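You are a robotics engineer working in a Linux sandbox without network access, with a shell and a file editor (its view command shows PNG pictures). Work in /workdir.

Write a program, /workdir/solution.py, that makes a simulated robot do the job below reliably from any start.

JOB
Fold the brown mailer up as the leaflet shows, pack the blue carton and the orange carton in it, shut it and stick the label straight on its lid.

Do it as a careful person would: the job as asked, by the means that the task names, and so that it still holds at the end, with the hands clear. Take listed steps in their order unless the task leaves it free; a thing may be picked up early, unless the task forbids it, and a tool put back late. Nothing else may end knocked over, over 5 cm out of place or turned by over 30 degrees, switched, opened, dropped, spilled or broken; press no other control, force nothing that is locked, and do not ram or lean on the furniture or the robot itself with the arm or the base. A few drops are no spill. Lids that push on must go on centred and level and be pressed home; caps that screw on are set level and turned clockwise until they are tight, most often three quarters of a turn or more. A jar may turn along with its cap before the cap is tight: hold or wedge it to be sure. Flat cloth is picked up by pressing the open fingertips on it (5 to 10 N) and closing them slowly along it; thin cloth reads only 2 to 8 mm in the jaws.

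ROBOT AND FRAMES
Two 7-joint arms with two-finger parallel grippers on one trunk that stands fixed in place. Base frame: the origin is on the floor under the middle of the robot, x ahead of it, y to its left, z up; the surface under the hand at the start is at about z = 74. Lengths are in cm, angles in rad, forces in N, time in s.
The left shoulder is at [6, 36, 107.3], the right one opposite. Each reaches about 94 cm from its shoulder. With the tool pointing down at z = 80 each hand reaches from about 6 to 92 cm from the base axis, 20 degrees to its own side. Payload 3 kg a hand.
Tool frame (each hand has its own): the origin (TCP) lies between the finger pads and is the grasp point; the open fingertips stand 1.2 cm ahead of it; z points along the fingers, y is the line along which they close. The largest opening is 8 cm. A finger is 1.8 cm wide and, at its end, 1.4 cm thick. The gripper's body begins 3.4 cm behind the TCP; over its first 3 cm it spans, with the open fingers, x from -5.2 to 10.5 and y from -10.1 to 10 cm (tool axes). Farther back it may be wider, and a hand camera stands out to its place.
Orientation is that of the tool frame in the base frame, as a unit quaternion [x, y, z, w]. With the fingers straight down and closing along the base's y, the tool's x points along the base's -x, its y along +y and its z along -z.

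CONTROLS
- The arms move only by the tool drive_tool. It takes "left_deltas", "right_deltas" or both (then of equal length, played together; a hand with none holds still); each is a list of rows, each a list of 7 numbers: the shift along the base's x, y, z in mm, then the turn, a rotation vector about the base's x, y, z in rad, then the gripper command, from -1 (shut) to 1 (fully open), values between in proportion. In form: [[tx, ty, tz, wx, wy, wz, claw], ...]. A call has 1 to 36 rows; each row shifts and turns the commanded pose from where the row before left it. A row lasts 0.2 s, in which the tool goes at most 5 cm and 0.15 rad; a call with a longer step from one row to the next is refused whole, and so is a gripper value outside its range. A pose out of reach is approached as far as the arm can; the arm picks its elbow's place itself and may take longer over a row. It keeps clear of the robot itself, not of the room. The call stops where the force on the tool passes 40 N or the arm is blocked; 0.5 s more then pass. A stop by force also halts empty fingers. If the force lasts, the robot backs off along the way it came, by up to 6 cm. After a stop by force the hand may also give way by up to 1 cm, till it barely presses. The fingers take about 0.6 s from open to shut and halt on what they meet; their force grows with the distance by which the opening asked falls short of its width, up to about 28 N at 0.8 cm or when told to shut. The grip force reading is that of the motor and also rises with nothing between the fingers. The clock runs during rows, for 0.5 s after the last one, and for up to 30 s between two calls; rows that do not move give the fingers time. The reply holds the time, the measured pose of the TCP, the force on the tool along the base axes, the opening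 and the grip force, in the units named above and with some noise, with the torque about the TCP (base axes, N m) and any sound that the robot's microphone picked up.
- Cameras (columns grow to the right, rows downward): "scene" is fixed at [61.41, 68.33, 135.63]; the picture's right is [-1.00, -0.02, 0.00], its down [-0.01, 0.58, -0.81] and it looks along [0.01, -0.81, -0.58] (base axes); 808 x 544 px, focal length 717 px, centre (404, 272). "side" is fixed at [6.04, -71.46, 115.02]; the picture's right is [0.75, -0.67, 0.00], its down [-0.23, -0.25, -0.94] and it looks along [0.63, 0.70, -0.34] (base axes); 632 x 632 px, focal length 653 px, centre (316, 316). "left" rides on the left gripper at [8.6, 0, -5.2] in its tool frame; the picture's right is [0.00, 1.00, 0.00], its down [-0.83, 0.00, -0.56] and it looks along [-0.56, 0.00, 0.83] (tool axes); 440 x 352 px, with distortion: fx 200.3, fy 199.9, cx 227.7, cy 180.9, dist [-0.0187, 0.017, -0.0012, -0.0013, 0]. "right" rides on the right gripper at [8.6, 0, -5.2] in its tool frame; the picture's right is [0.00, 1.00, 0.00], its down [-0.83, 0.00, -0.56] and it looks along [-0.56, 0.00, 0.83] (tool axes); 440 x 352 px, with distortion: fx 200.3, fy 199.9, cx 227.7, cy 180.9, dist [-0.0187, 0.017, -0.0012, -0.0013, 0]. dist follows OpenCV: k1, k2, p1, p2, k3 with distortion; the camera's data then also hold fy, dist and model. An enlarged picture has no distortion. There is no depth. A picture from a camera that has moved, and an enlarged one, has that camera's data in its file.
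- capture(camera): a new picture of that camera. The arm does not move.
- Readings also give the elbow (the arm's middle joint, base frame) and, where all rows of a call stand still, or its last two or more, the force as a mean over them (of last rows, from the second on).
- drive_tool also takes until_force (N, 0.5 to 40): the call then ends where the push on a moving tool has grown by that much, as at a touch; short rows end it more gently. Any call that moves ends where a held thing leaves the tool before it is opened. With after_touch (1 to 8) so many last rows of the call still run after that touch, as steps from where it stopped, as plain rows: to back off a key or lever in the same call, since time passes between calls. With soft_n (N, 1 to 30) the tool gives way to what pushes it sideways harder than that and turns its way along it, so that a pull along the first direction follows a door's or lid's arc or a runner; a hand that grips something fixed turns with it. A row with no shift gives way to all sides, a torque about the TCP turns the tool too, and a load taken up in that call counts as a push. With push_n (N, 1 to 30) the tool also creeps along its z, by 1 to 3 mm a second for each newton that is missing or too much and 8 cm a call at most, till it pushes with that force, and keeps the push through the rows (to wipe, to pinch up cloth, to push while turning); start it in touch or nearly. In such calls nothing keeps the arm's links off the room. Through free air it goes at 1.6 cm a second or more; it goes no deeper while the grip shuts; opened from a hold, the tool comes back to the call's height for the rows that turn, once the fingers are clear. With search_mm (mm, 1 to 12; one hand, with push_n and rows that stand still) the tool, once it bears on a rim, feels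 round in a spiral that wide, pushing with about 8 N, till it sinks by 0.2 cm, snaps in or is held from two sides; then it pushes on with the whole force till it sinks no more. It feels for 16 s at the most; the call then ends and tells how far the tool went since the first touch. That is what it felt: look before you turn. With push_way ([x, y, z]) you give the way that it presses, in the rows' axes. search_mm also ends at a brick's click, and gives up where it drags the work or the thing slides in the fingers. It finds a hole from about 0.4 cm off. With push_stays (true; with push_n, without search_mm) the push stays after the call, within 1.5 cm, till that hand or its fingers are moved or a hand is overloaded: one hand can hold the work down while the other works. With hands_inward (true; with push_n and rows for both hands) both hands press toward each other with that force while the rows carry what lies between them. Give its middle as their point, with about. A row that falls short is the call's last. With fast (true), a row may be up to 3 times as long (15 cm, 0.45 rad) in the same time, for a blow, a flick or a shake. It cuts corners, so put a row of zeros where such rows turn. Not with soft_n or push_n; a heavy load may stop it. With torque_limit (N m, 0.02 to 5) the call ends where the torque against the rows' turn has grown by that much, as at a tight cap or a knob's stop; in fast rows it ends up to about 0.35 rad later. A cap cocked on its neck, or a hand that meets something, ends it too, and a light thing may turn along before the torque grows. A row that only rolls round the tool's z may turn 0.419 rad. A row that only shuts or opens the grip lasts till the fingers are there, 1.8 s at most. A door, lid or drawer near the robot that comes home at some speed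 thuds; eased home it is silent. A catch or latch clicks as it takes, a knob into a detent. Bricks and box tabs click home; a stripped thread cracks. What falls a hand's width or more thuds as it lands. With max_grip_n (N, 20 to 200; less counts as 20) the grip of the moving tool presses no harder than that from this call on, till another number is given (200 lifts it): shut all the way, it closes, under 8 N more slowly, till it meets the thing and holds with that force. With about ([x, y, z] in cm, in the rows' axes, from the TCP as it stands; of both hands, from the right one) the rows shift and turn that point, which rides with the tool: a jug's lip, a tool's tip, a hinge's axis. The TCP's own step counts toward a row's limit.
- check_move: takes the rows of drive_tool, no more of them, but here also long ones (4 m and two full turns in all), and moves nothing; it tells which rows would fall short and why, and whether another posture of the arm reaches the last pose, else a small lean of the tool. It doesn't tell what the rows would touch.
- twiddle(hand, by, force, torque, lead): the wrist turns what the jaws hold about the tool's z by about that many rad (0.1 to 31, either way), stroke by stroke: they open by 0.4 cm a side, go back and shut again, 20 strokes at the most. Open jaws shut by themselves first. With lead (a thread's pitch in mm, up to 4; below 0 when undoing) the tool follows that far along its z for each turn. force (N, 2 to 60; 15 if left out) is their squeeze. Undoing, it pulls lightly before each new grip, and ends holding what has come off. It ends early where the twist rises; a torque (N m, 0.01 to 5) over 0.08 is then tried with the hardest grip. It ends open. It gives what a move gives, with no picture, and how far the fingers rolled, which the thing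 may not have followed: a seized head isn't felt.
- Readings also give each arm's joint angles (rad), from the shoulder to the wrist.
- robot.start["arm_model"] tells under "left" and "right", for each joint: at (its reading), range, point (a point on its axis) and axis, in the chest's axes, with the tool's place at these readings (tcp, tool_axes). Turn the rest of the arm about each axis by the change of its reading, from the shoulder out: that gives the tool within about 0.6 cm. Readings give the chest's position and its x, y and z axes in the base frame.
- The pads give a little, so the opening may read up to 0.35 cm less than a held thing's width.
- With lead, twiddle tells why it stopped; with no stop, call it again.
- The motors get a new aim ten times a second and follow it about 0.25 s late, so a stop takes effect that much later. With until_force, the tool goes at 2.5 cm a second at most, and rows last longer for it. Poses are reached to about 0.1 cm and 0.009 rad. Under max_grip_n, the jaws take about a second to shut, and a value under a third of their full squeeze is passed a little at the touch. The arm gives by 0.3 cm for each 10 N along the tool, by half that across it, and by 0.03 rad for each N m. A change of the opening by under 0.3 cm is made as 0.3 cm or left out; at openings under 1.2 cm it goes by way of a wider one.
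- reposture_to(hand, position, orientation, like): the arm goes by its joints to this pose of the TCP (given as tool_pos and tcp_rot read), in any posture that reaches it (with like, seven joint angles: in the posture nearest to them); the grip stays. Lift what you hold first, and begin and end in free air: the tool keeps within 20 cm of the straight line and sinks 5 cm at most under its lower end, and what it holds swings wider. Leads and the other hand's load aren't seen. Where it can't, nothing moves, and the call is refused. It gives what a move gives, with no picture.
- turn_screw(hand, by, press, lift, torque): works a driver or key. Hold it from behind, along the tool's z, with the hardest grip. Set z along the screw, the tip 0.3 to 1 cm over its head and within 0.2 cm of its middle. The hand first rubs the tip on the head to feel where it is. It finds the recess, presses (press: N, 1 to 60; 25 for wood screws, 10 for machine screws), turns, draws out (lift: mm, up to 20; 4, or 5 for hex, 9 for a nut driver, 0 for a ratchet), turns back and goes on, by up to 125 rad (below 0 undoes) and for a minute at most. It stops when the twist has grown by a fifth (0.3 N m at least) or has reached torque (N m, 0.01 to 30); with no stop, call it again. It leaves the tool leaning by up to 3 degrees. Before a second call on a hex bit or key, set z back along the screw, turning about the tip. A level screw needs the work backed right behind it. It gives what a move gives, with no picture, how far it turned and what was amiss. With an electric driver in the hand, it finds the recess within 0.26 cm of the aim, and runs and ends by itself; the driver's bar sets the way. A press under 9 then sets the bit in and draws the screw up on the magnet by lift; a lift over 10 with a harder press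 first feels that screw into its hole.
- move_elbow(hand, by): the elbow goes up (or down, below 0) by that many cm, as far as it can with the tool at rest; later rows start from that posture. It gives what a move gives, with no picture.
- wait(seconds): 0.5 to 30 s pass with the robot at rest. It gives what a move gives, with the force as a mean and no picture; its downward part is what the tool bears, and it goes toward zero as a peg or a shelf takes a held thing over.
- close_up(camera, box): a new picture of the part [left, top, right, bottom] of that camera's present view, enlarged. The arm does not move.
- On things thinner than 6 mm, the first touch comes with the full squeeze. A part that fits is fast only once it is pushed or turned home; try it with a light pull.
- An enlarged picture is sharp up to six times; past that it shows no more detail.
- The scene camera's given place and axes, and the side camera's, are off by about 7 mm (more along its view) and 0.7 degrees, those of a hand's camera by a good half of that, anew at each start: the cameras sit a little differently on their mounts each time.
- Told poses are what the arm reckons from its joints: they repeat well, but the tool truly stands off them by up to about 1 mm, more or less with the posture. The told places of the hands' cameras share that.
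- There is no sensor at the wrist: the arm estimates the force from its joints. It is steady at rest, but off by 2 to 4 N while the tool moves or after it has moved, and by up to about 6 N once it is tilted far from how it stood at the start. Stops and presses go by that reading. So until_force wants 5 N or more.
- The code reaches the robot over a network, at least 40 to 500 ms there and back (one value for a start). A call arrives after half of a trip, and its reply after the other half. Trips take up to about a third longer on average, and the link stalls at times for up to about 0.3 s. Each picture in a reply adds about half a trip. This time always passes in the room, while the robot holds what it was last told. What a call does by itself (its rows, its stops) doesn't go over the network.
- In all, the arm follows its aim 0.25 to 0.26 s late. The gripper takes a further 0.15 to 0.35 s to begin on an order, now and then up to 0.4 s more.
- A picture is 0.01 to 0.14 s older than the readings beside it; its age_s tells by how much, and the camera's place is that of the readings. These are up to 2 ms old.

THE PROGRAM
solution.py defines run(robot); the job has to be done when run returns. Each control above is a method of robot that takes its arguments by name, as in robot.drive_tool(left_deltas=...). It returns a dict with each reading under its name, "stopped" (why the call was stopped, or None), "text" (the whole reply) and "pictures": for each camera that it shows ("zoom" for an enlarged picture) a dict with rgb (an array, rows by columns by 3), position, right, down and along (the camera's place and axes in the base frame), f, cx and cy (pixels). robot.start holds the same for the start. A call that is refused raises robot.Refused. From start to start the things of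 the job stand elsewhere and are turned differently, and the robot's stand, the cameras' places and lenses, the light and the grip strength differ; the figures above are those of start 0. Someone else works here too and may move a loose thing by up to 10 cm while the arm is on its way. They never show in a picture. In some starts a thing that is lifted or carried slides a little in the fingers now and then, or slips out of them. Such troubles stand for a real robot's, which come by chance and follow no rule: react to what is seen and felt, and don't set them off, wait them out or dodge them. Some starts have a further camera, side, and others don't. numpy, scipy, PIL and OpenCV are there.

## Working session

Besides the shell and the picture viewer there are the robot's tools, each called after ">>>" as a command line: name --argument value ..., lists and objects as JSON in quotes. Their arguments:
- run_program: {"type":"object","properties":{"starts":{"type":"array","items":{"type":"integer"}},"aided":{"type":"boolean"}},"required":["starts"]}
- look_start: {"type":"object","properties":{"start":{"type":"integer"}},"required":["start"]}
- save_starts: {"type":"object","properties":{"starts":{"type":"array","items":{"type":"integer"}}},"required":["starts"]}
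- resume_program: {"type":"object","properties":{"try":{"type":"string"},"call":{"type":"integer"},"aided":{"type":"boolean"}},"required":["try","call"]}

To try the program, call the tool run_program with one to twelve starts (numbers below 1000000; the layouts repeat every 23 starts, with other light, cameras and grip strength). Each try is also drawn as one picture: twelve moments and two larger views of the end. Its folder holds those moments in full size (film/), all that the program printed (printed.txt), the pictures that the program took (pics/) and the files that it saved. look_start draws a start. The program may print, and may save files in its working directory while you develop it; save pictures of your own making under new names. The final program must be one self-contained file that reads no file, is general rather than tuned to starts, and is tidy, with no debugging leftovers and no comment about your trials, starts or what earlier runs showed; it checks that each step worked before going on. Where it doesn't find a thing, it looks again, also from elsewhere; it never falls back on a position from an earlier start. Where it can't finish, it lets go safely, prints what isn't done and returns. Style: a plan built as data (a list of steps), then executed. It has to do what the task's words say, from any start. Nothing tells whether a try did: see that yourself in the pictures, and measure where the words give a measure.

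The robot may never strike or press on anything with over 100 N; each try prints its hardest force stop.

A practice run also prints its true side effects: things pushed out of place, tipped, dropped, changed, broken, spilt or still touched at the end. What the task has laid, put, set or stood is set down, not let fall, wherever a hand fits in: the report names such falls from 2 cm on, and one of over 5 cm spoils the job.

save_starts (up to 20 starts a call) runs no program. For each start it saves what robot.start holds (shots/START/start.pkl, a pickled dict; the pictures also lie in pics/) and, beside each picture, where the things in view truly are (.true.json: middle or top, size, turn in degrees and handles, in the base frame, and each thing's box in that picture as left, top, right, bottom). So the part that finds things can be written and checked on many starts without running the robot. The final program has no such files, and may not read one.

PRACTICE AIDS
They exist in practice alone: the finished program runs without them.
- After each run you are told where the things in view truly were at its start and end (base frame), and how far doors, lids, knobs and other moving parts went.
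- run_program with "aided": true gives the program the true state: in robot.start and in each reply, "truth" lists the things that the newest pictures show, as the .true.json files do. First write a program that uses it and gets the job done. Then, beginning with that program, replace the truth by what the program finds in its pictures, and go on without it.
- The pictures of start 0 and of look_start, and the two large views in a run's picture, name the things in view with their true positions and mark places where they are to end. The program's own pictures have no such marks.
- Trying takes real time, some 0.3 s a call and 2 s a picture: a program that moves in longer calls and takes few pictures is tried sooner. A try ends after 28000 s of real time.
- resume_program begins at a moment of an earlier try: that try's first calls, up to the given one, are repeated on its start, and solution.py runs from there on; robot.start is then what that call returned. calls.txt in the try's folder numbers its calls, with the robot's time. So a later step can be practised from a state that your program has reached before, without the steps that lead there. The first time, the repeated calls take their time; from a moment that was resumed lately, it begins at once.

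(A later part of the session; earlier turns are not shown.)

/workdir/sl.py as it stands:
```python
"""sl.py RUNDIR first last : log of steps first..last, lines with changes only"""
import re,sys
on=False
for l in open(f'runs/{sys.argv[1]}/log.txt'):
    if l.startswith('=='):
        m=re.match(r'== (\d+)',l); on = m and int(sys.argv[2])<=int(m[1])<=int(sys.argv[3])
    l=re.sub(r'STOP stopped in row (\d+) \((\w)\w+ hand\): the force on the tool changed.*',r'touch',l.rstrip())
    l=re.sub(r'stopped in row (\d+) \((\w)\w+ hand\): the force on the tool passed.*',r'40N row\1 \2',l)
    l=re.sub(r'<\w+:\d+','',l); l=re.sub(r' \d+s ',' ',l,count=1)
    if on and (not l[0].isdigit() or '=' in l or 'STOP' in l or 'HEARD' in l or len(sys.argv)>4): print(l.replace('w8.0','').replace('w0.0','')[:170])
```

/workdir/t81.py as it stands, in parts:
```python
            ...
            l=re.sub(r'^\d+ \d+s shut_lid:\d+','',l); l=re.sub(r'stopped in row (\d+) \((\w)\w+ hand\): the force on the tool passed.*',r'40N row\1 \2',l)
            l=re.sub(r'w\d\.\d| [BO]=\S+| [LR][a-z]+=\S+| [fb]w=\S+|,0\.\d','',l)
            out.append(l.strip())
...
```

>>> resume_program --try "088_start291" --call 297 --aided true

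```text
start 291: the program ran to its end; ended at 766 s after 59 calls; force stops 0; side effects: none; picture: runs/099_start291/film.png
truly, at the start (base frame, cm): brown mailer middle [61.4, 11.4, 74.1], turned -163.0 degrees; blue carton middle [48.6, -24.6, 75.1], turned 69.0 degrees; brown mailer inside top [61.5, 11.1, 74.3], turned -163.0 degrees; orange carton middle [60.5, -28.7, 75.1], turned 91.0 degrees; label middle [51.9, 32.8, 81.5], turned -68.0 degrees; label feeder middle [56.2, 34.5, 77.7], turned -68.0 degrees; brown mailer right front ear middle [48.7, 15.8, 74.1], turned to -0.0 degrees (shut 90.0, open 0.0); brown mailer right lid wing middle [57.0, -6.8, 74.1], turned to 0.0 degrees (shut 90.0, open 0.0); brown mailer front wall middle [59.0, 19.1, 74.1], turned to 0.0 degrees (shut 90.0, open 0.0); brown mailer tuck flap middle [68.4, -11.0, 74.1], turned to -0.0 degrees (shut 90.0, open 0.0); brown mailer right outer wall middle [50.5, 8.0, 74.1], turned to -0.0 degrees (shut 90.0, open 0.0); brown mailer right wall top middle [47.6, 7.1, 74.1], turned to 0.0 degrees (shut 90.0, open 0.0); brown mailer lid middle [66.2, -3.8, 74.1], turned to -0.0 degrees (shut 90.0, open 0.0); brown mailer right inner wall middle [44.8, 6.2, 74.1], turned to 0.0 degrees (shut 90.0, open 0.0); brown mailer right back ear middle [53.4, 0.6, 74.1], turned to 0.0 degrees (shut 90.0, open 0.0); brown mailer left front ear middle [69.4, 22.2, 74.1], turned to -0.0 degrees (shut 90.0, open 0.0)
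truly, at the end (base frame, cm): brown mailer middle [57.0, 8.1, 74.1], turned -90.0 degrees; blue carton middle [57.3, 11.4, 75.4], turned 91.0 degrees; orange carton middle [57.0, 5.3, 75.4], turned 90.0 degrees; label middle [51.9, 32.8, 81.5], turned -68.0 degrees; label feeder middle [56.2, 34.5, 77.7], turned -68.0 degrees; brown mailer right wall top middle [57.0, -0.4, 79.5], turned to 89.6 degrees (shut 90.0, open 0.0); brown mailer left wall top middle [57.1, 16.6, 79.5], turned to 89.6 degrees (shut 90.0, open 0.0); brown mailer right outer wall middle [57.0, -0.8, 76.8], turned to 89.5 degrees (shut 90.0, open 0.0); brown mailer left outer wall middle [57.1, 16.9, 76.8], turned to 89.5 degrees (shut 90.0, open 0.0); brown mailer right lid wing middle [56.9, 0.3, 77.5], turned to 88.7 degrees (shut 90.0, open 0.0); brown mailer left lid wing middle [57.0, 15.8, 77.5], turned to 88.7 degrees (shut 90.0, open 0.0); brown mailer left inner wall middle [57.1, 16.2, 76.9], turned to 89.6 degrees (shut 90.0, open 0.0); brown mailer lid middle [57.1, 8.1, 79.4], turned to 89.2 degrees (shut 90.0, open 0.0); leaflet middle [89.5, -10.9, 87.3], turned -109.0 degrees; brown mailer back wall middle [62.4, 8.1, 76.8], turned to 91.1 degrees (shut 90.0, open 0.0); brown mailer tuck flap middle [51.9, 8.1, 77.1], turned to 90.4 degrees (shut 90.0, open 0.0)
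truly, parts that move: brown mailer right front ear turns from 90 (shut) to 0 (open) degrees: -0 at the start, -0 to 89.5 on the way, 89.5 at the end; brown mailer right lid wing turns from 90 (shut) to 0 (open) degrees: 0 at the start, 0 to 88.7 on the way, 88.7 at the end; brown mailer front wall turns from 90 (shut) to 0 (open) degrees: 0 at the start, 0 to 90.6 on the way, 89.4 at the end; brown mailer tuck flap turns from 90 (shut) to 0 (open) degrees: -0 at the start, -0 to 121.7 on the way, 90.4 at the end; brown mailer right outer wall turns from 90 (shut) to 0 (open) degrees: -0 at the start, -0 to 89.5 on the way, 89.5 at the end; brown mailer right wall top turns from 90 (shut) to 0 (open) degrees: 0 at the start, 0 to 89.8 on the way, 89.6 at the end; brown mailer lid turns from 90 (shut) to 0 (open) degrees: -0 at the start, -2.9 to 89.2 on the way, 89.2 at the end; brown mailer right inner wall turns from 90 (shut) to 0 (open) degrees: 0 at the start, 0 to 89.6 on the way, 89.6 at the end
END
```

```bash
cd /workdir; python3 sl.py 099_start291 19 20 all | sed -E 's/ [BO]=\S+//g' | cut -c1-150 | tail -n +9
```

```text
LOOK err [ 0.01  0.04 -0.02] l=44 Rw=87
342 shut_lid:1649 L[0,1,0] R[0,-1,2]
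344 shut_lid:1653 L[-1,0,2]w6.1 R[-1,-1,2] bw=90 l=32 tf=108 Lw=85 Rw=82 M=(56.4,8.1,0.2,-90,t1)
345 shut_lid:1654 L[-3,1,4]w5.1 l=52 tf=122 Lw=88 Rw=88 M=(56.8,8.1,0.3,-90,t2)
346 shut_lid:1655 L[-1,2,4]w5.8 bw=91 l=68 tf=110 M=(57.2,8.1,0.1,-90)
347 shut_lid:1656 L[0,1,5] fw=90 l=83 tf=96 Lw=89 Rw=89 M=(57.0,8.1,0.1,-90)
348 shut_lid:1657 L[-1,1,0] R[1,-1,1] l=84
349 go_home:1149 L[0,0,0] R[0,2,2]
LOOK err [ 0.02 -0.01 -0.07] l=84 tf=96 Lw=89(-7) Rw=89(-19)
== 20 press the lid home (call 351)
352 press_lid:1662 L[-1,2,0]
354 press_lid:1665 L[1,0,3] fw=89 l=89 tf=90
355 go_home:1149 L[0,1,0] R[-1,-1,3]
LOOK err [ 0.06 -0.01 -0.18] l=89 tf=90 Lw=89(-8) Rw=89(-11)
END 765.2
PRINT END
```

```bash
cd /workdir && ls && grep -n "reopen_lid\|ON_CORNER\|under_tuck" src/*.py; wc -l src/*.py; cat b.py
```

```text
__pycache__
arms.py
b.py
ch.py
dev.py
dry.py
ds.py
e1.py
e10.py
e11.py
e12.py
e13.py
e14.py
e15.py
e16.py
e17.py
e18.py
e19.py
e2.py
e20.py
e21.py
e22.py
e23.py
e24.py
e25.py
e26.py
e27.py
e28.py
e29.py
e3.py
e30.py
e4.py
e5.py
e6.py
e7.py
e8.py
e9.py
ed.py
ex.py
geom.py
gx.py
ka.py
kin.py
lay.py
leaf.py
lg.py
lib.py
mk.sh
mon.py
ortho.py
pics
runs
s1.py
s2.py
shots
show.py
sl.py
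sol_092_final.py
solution.py
src
src_076
start0
t1.py
t10.py
t11.py
t12.py
t13.py
t14.py
t15.py
t16.py
t17.py
t18.py
t19.py
t2.py
t20.py
t21.py
t22.py
t23.py
t24.py
t25.py
t26.py
t27.py
t28.py
t29.py
t3.py
t30.py
t31.py
t32.py
t33.py
t34.py
t35.py
t36.py
t37.py
t38.py
t39.py
t4.py
t40.py
t41.py
t42.py
t43.py
t44.py
t45.py
t46.py
t47.py
t48.py
t49.py
t5.py
t50.py
t51.py
t52.py
t53.py
t54.py
t55.py
t56.py
t57.py
t58.py
t59.py
t6.py
t60.py
t61.py
t62.py
t63.py
t64.py
t65.py
t66.py
t67.py
t68.py
t69.py
t7.py
t70.py
t71.py
t72.py
t73.py
t74.py
t75.py
t76.py
t77.py
t78.py
t8.py
t80.py
t81.py
t82.py
t83.py
t84.py
t85.py
t9.py
tr.py
trk.py
v
x_label.py
x_pinch.py
x_sw.py
x_tuck.py
  116 src/p1.py
   70 src/p2.py
  168 src/p3.py
  186 src/p4.py
  131 src/p5.py
  231 src/p6.py
  202 src/p7.py
  624 src/p8.py
   75 src/p9.py
 1803 total
"""b.py [final] | [upto=N] [truth=0] [from=RUNDIR:STEP] [extra=file]"""
import sys,glob,base64,pickle,zlib,py_compile
src=''.join(open(f).read() for f in sorted(glob.glob('src/p*.py')))
cfg={}; extra=''
for a in sys.argv[1:]:
    if a=='final': cfg=None; break
    k,v=a.split('=',1)
    if k=='from':
        d,n=v.split(':'); d=glob.glob(f'runs/{d}*'); assert len(d)==1,d
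        raw=open(f'{d[0]}/state_{int(n):02d}.pk','rb').read(); cfg['state']=base64.b64encode(raw).decode(); print('resume',d[0][5:],'call',pickle.loads(zlib.decompress(raw))['n'])
    elif k=='extra': extra=open(v).read()
    elif k=='after': cfg[k]=v
    else: cfg[k]=int(v)
if cfg is not None: src+=f'\nCFG={cfg!r}\n'+open('dev.py').read()+extra
open('solution.py','w').write(src); py_compile.compile('solution.py',doraise=True)
```

```bash
cd /workdir && python3 b.py final && wc solution.py && awk 'length>140' solution.py | wc -l && (python3 -m pyflakes solution.py 2>&1 | head) ; cat src/p1.py src/p2.py src/p5.py
```

```text
 1803 10111 88396 solution.py
0
python3.13: No module named pyflakes
"""Fold a mailer box, pack two cartons in it, shut it and stick a label on its lid.

Lengths are in cm, angles in degrees. Most hand poses are written in the frame of
the thing that is worked on. The mailer's frame has its origin on the table under
the middle of the floor panel, x to the right along the long side, y toward the
lid and z up. Poses are written for the right hand and mirrored for the left one.
"""
import math
import re
from collections import namedtuple
from contextlib import suppress
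from functools import partial
from itertools import cycle, product

import cv2
import numpy as np
from scipy import ndimage
from scipy.spatial.transform import Rotation

HANDS = ("left", "right")
SIGN = {"left": -1, "right": 1}
OTHER = {"left": "right", "right": "left"}
X, Y, Z = np.eye(3)


class Trouble(Exception):
    """A step did not come out as it should."""


# ---------------------------------------------------------------- frames and poses

def vec(*values):
    return np.array(values, float)


def cos_sin(angle):
    return math.cos(math.radians(angle)), math.sin(math.radians(angle))


def wrap(angle, period=360):
    return (angle + period / 2) % period - period / 2


def about(axis, angle):
    return Rotation.from_rotvec(np.asarray(axis) * math.radians(angle))


def steps(first, last, stride):
    """Evenly spaced values from first to last, at most a stride apart."""
    return np.linspace(first, last, 1 + max(1, math.ceil(abs(last - first) / stride)))


def is_near(state, place, along, across, turned):
    return (abs(state["x"] - place["x"]) < along and abs(state["y"] - place["y"]) < across
            and abs(wrap(state["yaw"] - place["yaw"])) < turned)


def attitude(yaw=0, lean_x=0, lean_y=0):
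    """A downward hand turned by yaw, its wrist leaning toward the base's x and y."""
    lean = Rotation.from_rotvec(np.radians([-lean_y, lean_x, 0]))
    return lean * about(Z, yaw) * about(Y, 180)


def yaw_and_lean(hand, rot):
    """The arguments of attitude, with the yaw on the branch this hand's wrist can take."""
    up = -rot.apply(Z)
    across = math.hypot(up[0], up[1])
    lean = up[:2] / max(across, 1e-12) * math.degrees(math.atan2(across, up[2]))
    ahead = -(Rotation.from_rotvec(np.radians([lean[1], -lean[0], 0])) * rot).apply(X)
    middle = 65 * SIGN[hand]
    return vec(middle + wrap(math.degrees(math.atan2(ahead[1], ahead[0])) - middle), *lean)


class Pose(namedtuple("Pose", "at rot gap")):
    """Place and orientation of the tool, and the opening of its fingers."""

    def shifted(self, x=0, y=0, z=0):
        return self._replace(at=self.at + vec(x, y, z))

    def level(self, z):
        return self._replace(at=vec(self.at[0], self.at[1], z))

    def opened(self, gap):
        return self._replace(gap=gap)

    def turned(self, turn, pivot):
        return Pose(pivot + turn.apply(self.at - pivot), turn * self.rot, self.gap)

    def on(self, hand):
        """A right-hand pose as it is for this hand."""
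        if hand == "right":
            return self
        flip = np.diag([-1.0, 1, 1])
        rot = Rotation.from_matrix(flip @ self.rot.as_matrix() @ np.diag([1.0, -1, 1]))
        return Pose(flip @ self.at, rot, self.gap)


class Frame:
    """An upright frame, given by the x, y, z and yaw of a thing's state."""

    def __init__(self, x, y, z, yaw, **_):
        self.origin, self.turn = vec(x, y, z), about(Z, yaw)

    def point(self, points):
        return self.origin + self.turn.apply(points)

    def local_point(self, points):
        return self.turn.inv().apply(points - self.origin)

    def pose(self, pose):
        return Pose(self.point(pose.at), self.turn * pose.rot, pose.gap)

    def local_pose(self, pose):
        return Pose(self.local_point(pose.at), self.turn.inv() * pose.rot, pose.gap)


# ---------------------------------------------------------------- shapes of the things

CARD = 0.3
CARTON = (4.6, 6.8, 2.2)
LABEL = (5.0, 7.5)
FEEDER_HEIGHT = 7.5
FEEDER_EDGE = -1.35  # where the feeder begins under the label

Panel = namedtuple("Panel", "parent hinge axis corners")


def prism(outline, low, high):
    return np.array([(x, y, z) for z in (low, high) for x, y in outline], float)


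def rectangle(left, right, front, back):
    return [(left, front), (right, front), (right, back), (left, back)]


def cut_blank():
    """The mailer's convex panels as they lie flat, each hinged to an earlier one."""
    panels = {}

    def add(name, parent, hinge, axis, outline):
        panels[name] = Panel(parent, vec(*hinge, CARD / 2), vec(*axis, 0), prism(outline, 0, CARD))

    add("floor", None, (0, 0), (1, 0), rectangle(-8.87, 8.87, -5.42, 5.42))
    add("front", "floor", (0, -5.42), (-1, 0), rectangle(-8.55, 8.55, -10.7, -5.42))
    add("back", "floor", (0, 5.42), (1, 0), rectangle(-8.55, 8.55, 5.42, 10.7))
    add("lid", "back", (0, 10.7), (1, 0), rectangle(-7.75, 7.75, 10.7, 21.15))
    tuck = [(7.25, 21.15), (7.25, 23.6), (7.07, 24.5), (6.58, 25.23), (5.85, 25.72), (4.95, 25.9)]
    add("tuck", "lid", (0, 21.15), (1, 0), [(s * x, y) for s in (1, -1) for x, y in tuck])
    ear = [(8.55, 5.7), (13.15, 5.7), (13.55, 6.1), (13.55, 8.9), (11, 10.4), (8.55, 10.5)]
    wing = [(7.75, 20.65), (12.1, 19.05), (12.1, 15.5), (11.1, 13.6), (9.35, 11.6), (7.75, 10.8)]
    inner = [(14.83, -5.2), (20.1, -4.85), (20.1, 4.85), (14.83, 5.2)]
    for side, s in SIGN.items():
        for name, parent, hinge, outline in (
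                ("front ear", "front", 8.55, [(x, -y) for x, y in ear]),
                ("back ear", "back", 8.55, ear),
                ("outer", "floor", 8.87, rectangle(8.87, 14.07, -5.55, 5.55)),
                ("top", f"{side} outer", 14.07, rectangle(14.07, 14.83, -5.2, 5.2)),
                ("inner", f"{side} top", 14.83, inner),
                ("wing", "lid", 7.75, wing)):
            add(f"{side} {name}", parent, (s * hinge, 0), (0, -s), [(s * x, y) for x, y in outline])
    return panels


PANELS = cut_blank()


def mailer_solids(state):
    """The corners of every panel in the base frame; the state holds the folds by name."""
    frame = Frame(state["x"], state["y"], state["z"], state["yaw"])
    placed = {None: (frame.turn.as_matrix(), frame.origin)}
    solids = []
    for name, panel in PANELS.items():
        turn, origin = placed[panel.parent]
        fold = cv2.Rodrigues(panel.axis * math.radians(state.get(name, 0)))[0]
        turn, origin = turn @ fold, origin + turn @ (panel.hinge - fold @ panel.hinge)
        placed[name] = turn, origin
        solids.append(panel.corners @ turn.T + origin)
    return solids


def block(width, length, height):
    """The solids function of a plain block that stands on its frame's origin."""
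    corners = prism(rectangle(-width / 2, width / 2, -length / 2, length / 2), 0, height)
    return lambda state: [Frame(**state).point(corners)]



# ---------------------------------------------------------------- the arms

ROW_TIME = 0.2
ROWS_PER_CALL = 36
SWIVEL = vec(0.75, 0, -1, 0, 0.35, 0.15, -0.2)  # joint turns that take the elbow inward, the tool at rest


def shoulder(hand):
    return vec(6, -36 * SIGN[hand])


def spare_reach(hand, pose):
    """How much farther from the shoulder the wrist could go."""
    x, y, z = pose.rot.inv().apply(vec(*shoulder(hand), 107.3) - pose.at).T
    return 71.9 - np.hypot(np.hypot(x, y) - 8.8, z + 21)


def blend(hand, first, last, share):
    """A pose on the way between two poses; the fingers take their last opening at once."""
    start, end = yaw_and_lean(hand, first.rot), yaw_and_lean(hand, last.rot)
    return Pose(first.at + (last.at - first.at) * share,
                attitude(*(start + (end - start) * share)), last.gap)


def duration(hand, first, last, speed, spin):
    turns = [blend(hand, first, last, share).rot for share in np.linspace(0, 1, 7)]
    sharpest = max((b * a.inv()).magnitude() for a, b in zip(turns, turns[1:]))
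    return max(np.linalg.norm(last.at - first.at) / speed, math.degrees(sharpest) * 6 / spin)


def row(first, last):
    shift, turn = (last.at - first.at) * 10, (last.rot * first.rot.inv()).as_rotvec()
    return [float(value) for value in (*shift, *turn, np.clip(last.gap / 4 - 1, -1, 1))]


class Arms:
    """Takes the hands through poses of the base frame and keeps the newest readings."""

    def __init__(self, robot):
        self.robot, self.reading, self.clicks = robot, robot.start, 0
        self.aim = {hand: self.pose(hand) for hand in HANDS}
        self.kept_shut, self.pushes = None, {}

    def pose(self, hand):
        return Pose(vec(*self.reading[f"{hand}_tool_pos"]),
                    Rotation.from_quat(self.reading[f"{hand}_tcp_rot"]),
                    self.reading[f"{hand}_grip_width"])

    def settle(self, hand):
        """Count the next rows from where the hand really is."""
        self.aim[hand] = self.pose(hand).opened(self.aim[hand].gap)

    def call(self, control, **arguments):
        """Run one control; returns why it ended early, if it did."""
        try:
            reply = control(**arguments)
        except self.robot.Refused as refusal:
            raise Trouble(f"the robot refused: {refusal}") from None
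        self.reading = {**self.reading, **reply}
        self.clicks += str(reply.get("heard")).count("click")
        return reply["stopped"] or ("a pose is out of reach" if "out of reach" in reply["text"] else None)

    def move(self, ways, speed=22, spin=42, dwell=0, **options):
        """Take each hand through its list of poses, the hands keeping step with each other."""
        ways = {hand: [pose.opened(0) for pose in way] if hand == self.kept_shut else way
                for hand, way in ways.items()}
        track = [{hand: self.aim[hand] for hand in ways}]
        self.pushes = {hand: force for hand, force in self.pushes.items() if hand not in ways}
        for index in range(max(map(len, ways.values()))):
            legs = {hand: (hand, track[-1][hand], way[min(index, len(way) - 1)])
                    for hand, way in ways.items()}
            seconds = max(duration(*leg, speed, spin) for leg in legs.values())
            track += [{hand: blend(*leg, share) for hand, leg in legs.items()}
                      for share in steps(0, 1, ROW_TIME / max(seconds, 1e-3))[1:]]
        track += track[-1:] * round(dwell / ROW_TIME)
        for first in range(0, len(track) - 1, ROWS_PER_CALL):
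            part = track[first:first + ROWS_PER_CALL + 1]
            rows = {f"{hand}_deltas": [row(a[hand], b[hand]) for a, b in zip(part, part[1:])]
                    for hand in ways}
            stop = self.call(self.robot.drive_tool, **rows, **options)
            self.aim.update(part[-1])
            if stop:
                for hand in ways:
                    self.settle(hand)
                if "left the tool" not in stop:
                    raise Trouble(stop)
                rest = track[first + int(re.search(r"row (\d+)", stop)[1]):]
                self.move({hand: [poses[hand] for poses in rest] for hand in ways},
                          speed, spin, **options)
                return

    def feel(self, hand, goal, speed=1.5):
        """Move toward the goal until the hand meets something; tells whether it did."""
        try:
            self.move({hand: [goal]}, speed, until_force=6)
        except Trouble:
            return True
        self.settle(hand)
        return False

    def press(self, hand, force, seconds):
        """Push down with this force, and keep pushing after the call."""
        rows = [row(self.aim[hand], self.aim[hand])] * min(round(seconds / ROW_TIME), ROWS_PER_CALL)
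        stop = self.call(self.robot.drive_tool, **{f"{hand}_deltas": rows}, push_n=force,
                         push_way=[0, 0, -1], push_stays=True)
        self.settle(hand)
        if stop:
            raise Trouble(stop)
        self.pushes[hand] = force

    def ease_off(self, hand, rise=2.5):
        """End a push by lifting the hand."""
        self.move({hand: [self.aim[hand].shifted(z=rise)]}, 10, dwell=0.2)
        self.settle(hand)

    def square_elbow(self, hand):
        """Bring the elbow back over the line from shoulder to hand, if it has drifted."""
        if abs(self.reading[f"{hand}_joint angles"][2]) > 0.45:
            self.reposture(hand, self.aim[hand])

    def reposture(self, hand, pose, swivel=0):
        """Try to take the pose with the elbow over the line from shoulder to hand, or swivelled inward from there."""
        out = pose.at[:2] - shoulder(hand)
        bearing = math.atan2(out[1], out[0])
        roll = bearing - math.radians(yaw_and_lean(hand, pose.rot)[0])
        like = vec(SIGN[hand] * bearing, 0.3, 0, 2.1, 0.5, 0.8, SIGN[hand] * roll) + swivel * SWIVEL
        with suppress(Trouble):
            self.call(self.robot.reposture_to, hand=hand, position=pose.at.tolist(),
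                      orientation=pose.rot.as_quat().tolist(), like=like.tolist())
        self.settle(hand)
```

```bash
cd /workdir && cat src/p6.py src/p9.py
```

```text
# ---------------------------------------------------------------- hand poses for the folds
# All in the mailer's frame and for the right hand. A fold is 0 when flat and 90 when upright.

FLOOR_EDGE = 5.42
LID_HINGE = vec(0, 5.42, 5.43)
OUTER, INNER = -1, 1


def stance(yaw=0, out=0, back=0):
    """A downward hand, camera in front at yaw 0 and outside at 90, leaning out and back."""
    return about(Z, 90) * attitude(yaw, back, -out)


def fingertips(gap, fingers=(OUTER, INNER), thickness=1.35):
    """The corners of these fingers' end blocks, in the tool frame."""
    return np.array([(x, finger * (gap / 2 + y), z) for finger in fingers
                     for x in (-0.9, 0.9) for y in (0, thickness) for z in (-0.4, 1.2)])


def touching(point, normal, rot, gap=0, corners=None, soft=0.3):
    """The pose in which the foremost of these corners rest on a plane, near the point."""
    corners = rot.apply(fingertips(gap) if corners is None else corners)
    heights = corners @ normal
    weights = np.exp((heights.min() - heights) / soft)
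    contact = weights @ corners / weights.sum()
    return Pose(point - contact + normal * (contact @ normal - heights.min()), rot, gap)


def on_wall(end, fold, x, reach):
    """A point on the outside of the front (end -1) or back (end 1) wall, and its normal."""
    c, s = cos_sin(fold)
    normal = vec(0, end * s, -c)
    return vec(x, end * (FLOOR_EDGE + reach * c), CARD / 2 + reach * s) + normal * CARD / 2, normal


def on_lid(fold, x, reach, inward=0):
    c, s = cos_sin(fold)
    return LID_HINGE + vec(x, -reach * s - inward * c, reach * c - inward * s)


def on_card(x, y, rot):
    """Open fingertips on a panel that lies flat."""
    return touching(vec(x, y, CARD), Z, rot, 8)


HOME = Pose(vec(24, 0, 20), stance(90, out=20), 8)
SIDEWAYS = stance(-90, out=68)
ON_FLOOR = on_card(0, -0.8, stance(back=-8))
ON_FLAP = on_card(17, 0, stance(90, out=24))


def ramp(fold):
    """Closed fingers that raise the overhanging front wall from below."""
    lean = np.interp(fold, [40, 110], [25, 35])
    rot = stance(back=-lean)
    if fold < 90 - lean:
        depth = np.interp(fold, [0, 60], [2.2, 1.5])
        return Pose(on_wall(-1, fold, 3, 5.28)[0] - rot.apply([-0.9, 0, 1.2 - depth]), rot, 0)
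    return touching(*on_wall(-1, fold, 3, np.interp(fold, [65, 110], [4.05, 4.2])), rot)


def wall_grip(x, fold=88, out=0):
    """Fingers shut on the front wall."""
    c, s = cos_sin(fold)
    return Pose(vec(x, -FLOOR_EDGE - 4 * c, CARD / 2 + 4 * s),
                about(X, 90 - fold) * stance(90, out), 0)


SIDE_GRIP = wall_grip(6, out=24)


def behind_lid(fold):
    """Closed fingers that raise the back wall, first by the lid's wing, then close to the lid's hinge."""
    x, reach, swing, out, yaw = (np.interp(fold, [55, 90, 110, 125, 146], values) for values in (
        [10.4, 10, 8, 7, 6.5], [11.9, 11, 9, 7.6, 6.5], [0, 20, 30, 35, 40], [68, 65, 50, 42, 30], [-90, -50, -22, -5, 28]))
    return touching(*on_wall(1, fold, x, reach), about(Z, swing) * stance(yaw, out))


def over_back_wall(fold):
    """The same fingers across the lid's hinge, once the back wall leans far over."""
    return touching(*on_wall(1, fold, 5.5, np.interp(fold, [143, 160], [5.2, 4.4])), behind_lid(146).rot)


def on_ear(end, fold, wall):
    """A finger that sweeps the front (end -1) or back (end 1) ear inward, the hand winding past the lid's wing."""
    wall = np.interp(fold, [0, 25, 75, 105, 150], [wall, 90, 88, wall + 2, wall])
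    (cw, sw), (c, s) = cos_sin(wall), cos_sin(fold)
    up, inward = vec(0, end * cw, sw), vec(0, -end * sw, cw)
    along, normal = c * X + s * inward, s * X - c * inward
    if end < 0:
        rot, gap, corners = stance(0, 17, -3), 0, fingertips(0)
        reach, height = 3.6, np.interp(fold, [30, 105, 150], [1.7, 2.6, 2.2])
    else:
        yaw, out, ahead, reach, height = (np.interp(fold, [-30, 0, 25, 55, 100, 145], values) for values in (
            [78, 68, 50, 33, 20, 13], [31, 29, 24, 15, 10, 10], [6, 11, 19, 18, 16, 18],
            [4, 4, 3.8, 3.6, 3.6, 3.6], [2.6, 2.6, 2.4, 2.2, 2.2, 2.2]))
        rot, gap, corners = stance(yaw, out, -ahead), 8, fingertips(8, [OUTER])
    point = vec(8.55, end * FLOOR_EDGE, CARD / 2) + (height + 0.7) * up + reach * along
    pose = touching(point + normal * CARD / 2, normal, rot, gap, corners, 0.6)
    return pose.level(height - CARD / 2 - rot.apply(corners)[:, 2].min())


def on_flap(turn, reach, y):
    """A point on the outside of the inner wall, once that has turned so far, and its normal."""
    def heading(angle):
        c, s = cos_sin(angle)
        return vec(c, 0, s)

    outer, normal = min(turn, 90), heading(turn - 90)
    crease = vec(8.87, y, CARD / 2) + 5.2 * heading(outer) + 0.76 * heading((outer + turn) / 2)
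    return crease + reach * heading(turn) + normal * CARD / 2, normal


def flap_hook(turn):
    """The outer finger under the side flap, raising it and bending it over the ears."""
    rot = stance(out=np.interp(turn, [0, 65, 110, 180], [42, 22, 18, 20]))
    gap = np.interp(turn, [30, 90], [4.5, 2.2])
    reach = np.interp(turn, [0, 90, 130, 180], [3.7, 3.8, 3.6, 3.1])
    return touching(*on_flap(turn, reach, -0.6), rot, gap, fingertips(gap, [OUTER], 0.7))


def flap_roll(turn):
    """The inner finger rolls the inner wall down while the outer one backs the outer wall."""
    rot, gap = stance(out=np.interp(turn, [80, 120, 190, 250], [22, 14, 12, 0])), 3.0
    contact = on_flap(turn, np.interp(turn, [220, 260], [3.7, 3.05]), -0.4)
    for _ in range(6):
        pose = touching(*contact, rot, gap, fingertips(gap, [INNER]), 0.4)
        pad = (pose.at + rot.apply(fingertips(gap, [OUTER], 0.7)))[:, 0].min()
        gap = max(gap + np.interp(turn, [185, 220], [9.8, 9.1]) - pad, 4.6 if turn < 190 else 1.1)
    return pose


def astride_side(x, out, gap):
    """Fingers on both faces of a doubled side wall."""
    return Pose(vec(x, -0.4, 3.1), stance(out=out), gap)


def lid_nudge(way, lean):
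    """Closed fingers that push the upright lid forward (way 1) or backward (-1) by its wing."""
    return touching(on_lid(way * lean, 9.7, 7.8, -way * CARD / 2),
                    on_lid(way * lean, 0, 0, -way) - LID_HINGE, stance(90, out=26))


def on_wing(fold):
    """The front finger of a sideways hand, sweeping the wing forward."""
    lid = np.interp(fold, [-5, 10, 70, 100, 130], [-5, 5, 2, -6, -10])
    c, s = cos_sin(fold)
    normal = s * X - c * (on_lid(lid, 0, 0, 1) - LID_HINGE)
    point = on_lid(lid, 7.75 + 3.2 * c, 6.6, 3.2 * s) + normal * CARD / 2
    return touching(point, normal, SIDEWAYS, 7, fingertips(7, [OUTER]), 0.5)


def wing_squeeze(gap):
    """Both fingers squeeze the folded wing against the lid."""
    return Pose(vec(6.1, on_lid(-6, 0, 6.6, (gap - CARD) / 2)[1], on_wing(140).at[2]), SIDEWAYS, gap)


def on_tuck(lid, fold, reach):
    """A point on the outside of the tuck flap, and its normal."""
    c, s = cos_sin(lid + fold)
    normal = vec(0, c, s)
    return on_lid(lid, 0, 10.45) + reach * vec(0, -s, c) + normal * CARD / 2, normal


def tuck_grip(lid, fold):
    """Fingers shut on the tuck flap, their tips near its crease."""
    point, normal = on_tuck(lid, fold, 1.7)
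    return Pose(point - normal * CARD / 2 - X, stance(90, back=-lid - fold), 0)


def on_tuck_edge(lid, fold):
    """The palm on the tuck flap's free edge."""
    rot = stance(90, back=-np.interp(fold, [20, 90], [0, 10]))
    return Pose(on_tuck(lid, fold, 4.7)[0] + vec(-1, 0.6, 0) + 3.55 * rot.apply(Z), rot, 8)


def steer(lid, fold, lean=None):
    """The front fingertip on the tuck flap, the back one on the lid or, with lean, above it."""
    tip = on_tuck(lid, fold, 2.7)[0]
    span = on_lid(lid, 0, 5, -CARD / 2) - tip
    lean = math.degrees(math.atan2(-span[2], span[1])) if lean is None else lean
    gap, (c, s) = np.linalg.norm(span), cos_sin(lean)
    return Pose(tip + vec(-1, gap / 2 * c + 1.2 * s, 1.2 * c - gap / 2 * s), stance(90, back=lean), gap)


def tuck_hook(lid, fold):
    """The front finger's pad against the tuck flap's free edge, the back finger above the lid."""
    rot = about(X, np.interp(lid, [36, 53], [-9, 0]))
    return Pose(on_tuck(lid, fold, 4.75)[0] + rot.apply([-1, 4, 0.2]), rot * stance(90), 8)


def lid_lowering(lid, fold):
    """The way that squares the tuck flap and brings the lid half down; a limp lid's flap is pushed by its edge."""
    if lid > 25:
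        marks = zip(np.linspace(lid, 37, 4), np.linspace(fold, 84, 4))
        return [tuck_hook(lid, fold).shifted(y=-1.2), *(tuck_hook(*mark) for mark in marks), steer(42, 90)]
    marks = [(lid + 12 * share ** 1.5, fold - 3 + (87 - fold) * share) for share in steps(0, 1, 0.34)]
    marks += [(angle, 85) for angle in range(18, 43, 6) if angle > lid + 14]
    return [steer(*mark, np.interp(mark[0], [0, 30], [10, 20])) for mark in marks]


def lid_push(lid):
    """The back fingertip alone pushes the lid down."""
    return Pose(on_lid(lid, -1, 5, -CARD / 2) + vec(0, -4, 1.2), stance(90), 8)


BACKSTOP = touching(vec(5.3, 5.57, 4.1), Y, about(Z, 22) * SIDEWAYS, soft=0.1)


def label_pinch(slope, shut=False):
    """In the label's frame: the heel of the lower pad raises its overhanging end to this slope."""
    (c, s), rot = cos_sin(slope), about(X, 33) * stance(-90)
    reach, gap = np.interp(slope, [20, 58], [2, 2.35]), np.interp(slope, [10, 42, 58], [4.5, 1.8, 1.3])
    heel, gap = vec(0, FEEDER_EDGE - reach * c, reach * s), 0 if shut else gap
    return Pose(heel + about(X, 33).apply([0, gap / 2, -0.65]), rot, gap)


def label_laying(share, x, hang=6.7, lean=38):
    """The label's free end touches the shut lid at share 0; at 1 it lies on it."""
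    c, s = cos_sin(lean)
    top, clearance = LID_HINGE[2] + CARD / 2, 1.2 * c + 1.35 * s + 0.15
    end = LABEL[1] / 2 - 0.2
    first = vec(x, end - hang * s, top + hang * c)
    last = vec(x, end - hang + clearance / c * (1 - s), top + clearance)
    return Pose(first + (last - first) * share, about(X, lean) * stance(90), 0)


def dab(x, y, rot=stance(90)):
    """Closed fingers that rest on the shut lid."""
    return touching(vec(x, y, LID_HINGE[2] + CARD / 2), Z, rot)

# ---------------------------------------------------------------- the plan

Step = namedtuple("Step", "title action done place tries", defaults=(None, 3))


def make_plan(job):
    """The steps in their order: the action, the test that it has been achieved, and the mailer's place for it."""
    def folded(least, *panels):
        return lambda: all(job.box.get(panel, 0) > least for panel in panels)

    def creased(least, panel):
        return lambda: panel in job.creased and job.box[panel] > least

    plan = [Step("find the things", job.survey, lambda: bool(job.places))]
    plan += [Step(f"move the {colour} carton aside", partial(job.park, colour), partial(job.out_of_the_way, colour),
                  tries=5) for colour in CARTON_SLOTS]
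    plan += [
        Step("slide the mailer to the table's edge", job.slide, partial(job.is_at, "edge", 0.9, 2.5, 4.5), tries=12),
        Step("fold the front wall up", job.fold_front, creased(78, "front")),
        Step("raise the back wall", job.raise_back, folded(28, "back")),
        Step("fold the back wall up", job.fold_back, creased(78, "back")),
        Step("draw the mailer to the bench", partial(job.carry, "bench"), partial(job.is_at, "bench", 1.2, 3, 5)),
    ]
    plan += [Step(f"fold the {side} ears in", partial(job.fold_ears, side),
                  folded(SQUARE_ENOUGH, f"{side} front ear", f"{side} back ear"), "bench") for side in HANDS[::-1]]
    plan += [Step(f"fold and lock the {side} side", partial(job.fold_side, side),
                  partial(job.side_is_locked, side), "bench") for side in HANDS]
    plan += [Step(f"pack the {colour} carton", partial(job.pack, colour), partial(job.is_packed, colour), "packing", 6)
             for colour in CARTON_SLOTS]
    plan += [Step(f"fold the {side} wing", partial(job.fold_wing, side), folded(SQUARE_ENOUGH, f"{side} wing"),
                  "bench") for side in HANDS]
    plan += [
        Step("draw the mailer to the middle", partial(job.carry, "closing"), partial(job.is_at, "closing", 1.2, 2, 4)),
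        Step("kink the tuck flap", job.kink_tuck, folded(17, "tuck"), "closing"),
        Step("fold the tuck flap", job.fold_tuck, folded(38, "tuck"), "closing"),
        Step("shut the lid", job.shut_lid, folded(76, "lid")),
        Step("press the lid home", job.press_lid, creased(82, "lid")),
        Step("lay the label on the lid", job.lay_label, job.label_is_on),
        Step("press the label on", job.press_label, lambda: job.pressed and job.label_is_on()),
    ]
    return plan


def carry_out(job, step):
    """Try a step until it is seen to be achieved."""
    for _ in range(step.tries):
        if step.done():
            return
        try:
            if step.place and not job.is_at(step.place):
                job.carry(step.place)
                job.look()
            step.action()
        except Trouble as trouble:
            print(f"Could not {step.title} this time: {trouble}.")
            job.let_go()
        if job.box:
            job.look()
    if not step.done():
        raise Trouble("every try has failed")


def run(robot):
    job = Job(robot)
    plan = make_plan(job)
    for number, step in enumerate(plan):
        try:
            carry_out(job, step)
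        except Trouble as trouble:
            print(f"Stopped: {trouble}. Not done: {'; '.join(step.title for step in plan[number:])}.")
            with suppress(Trouble):
                job.let_go()
            return
    print("The mailer is folded, packed, shut and labelled.")
```

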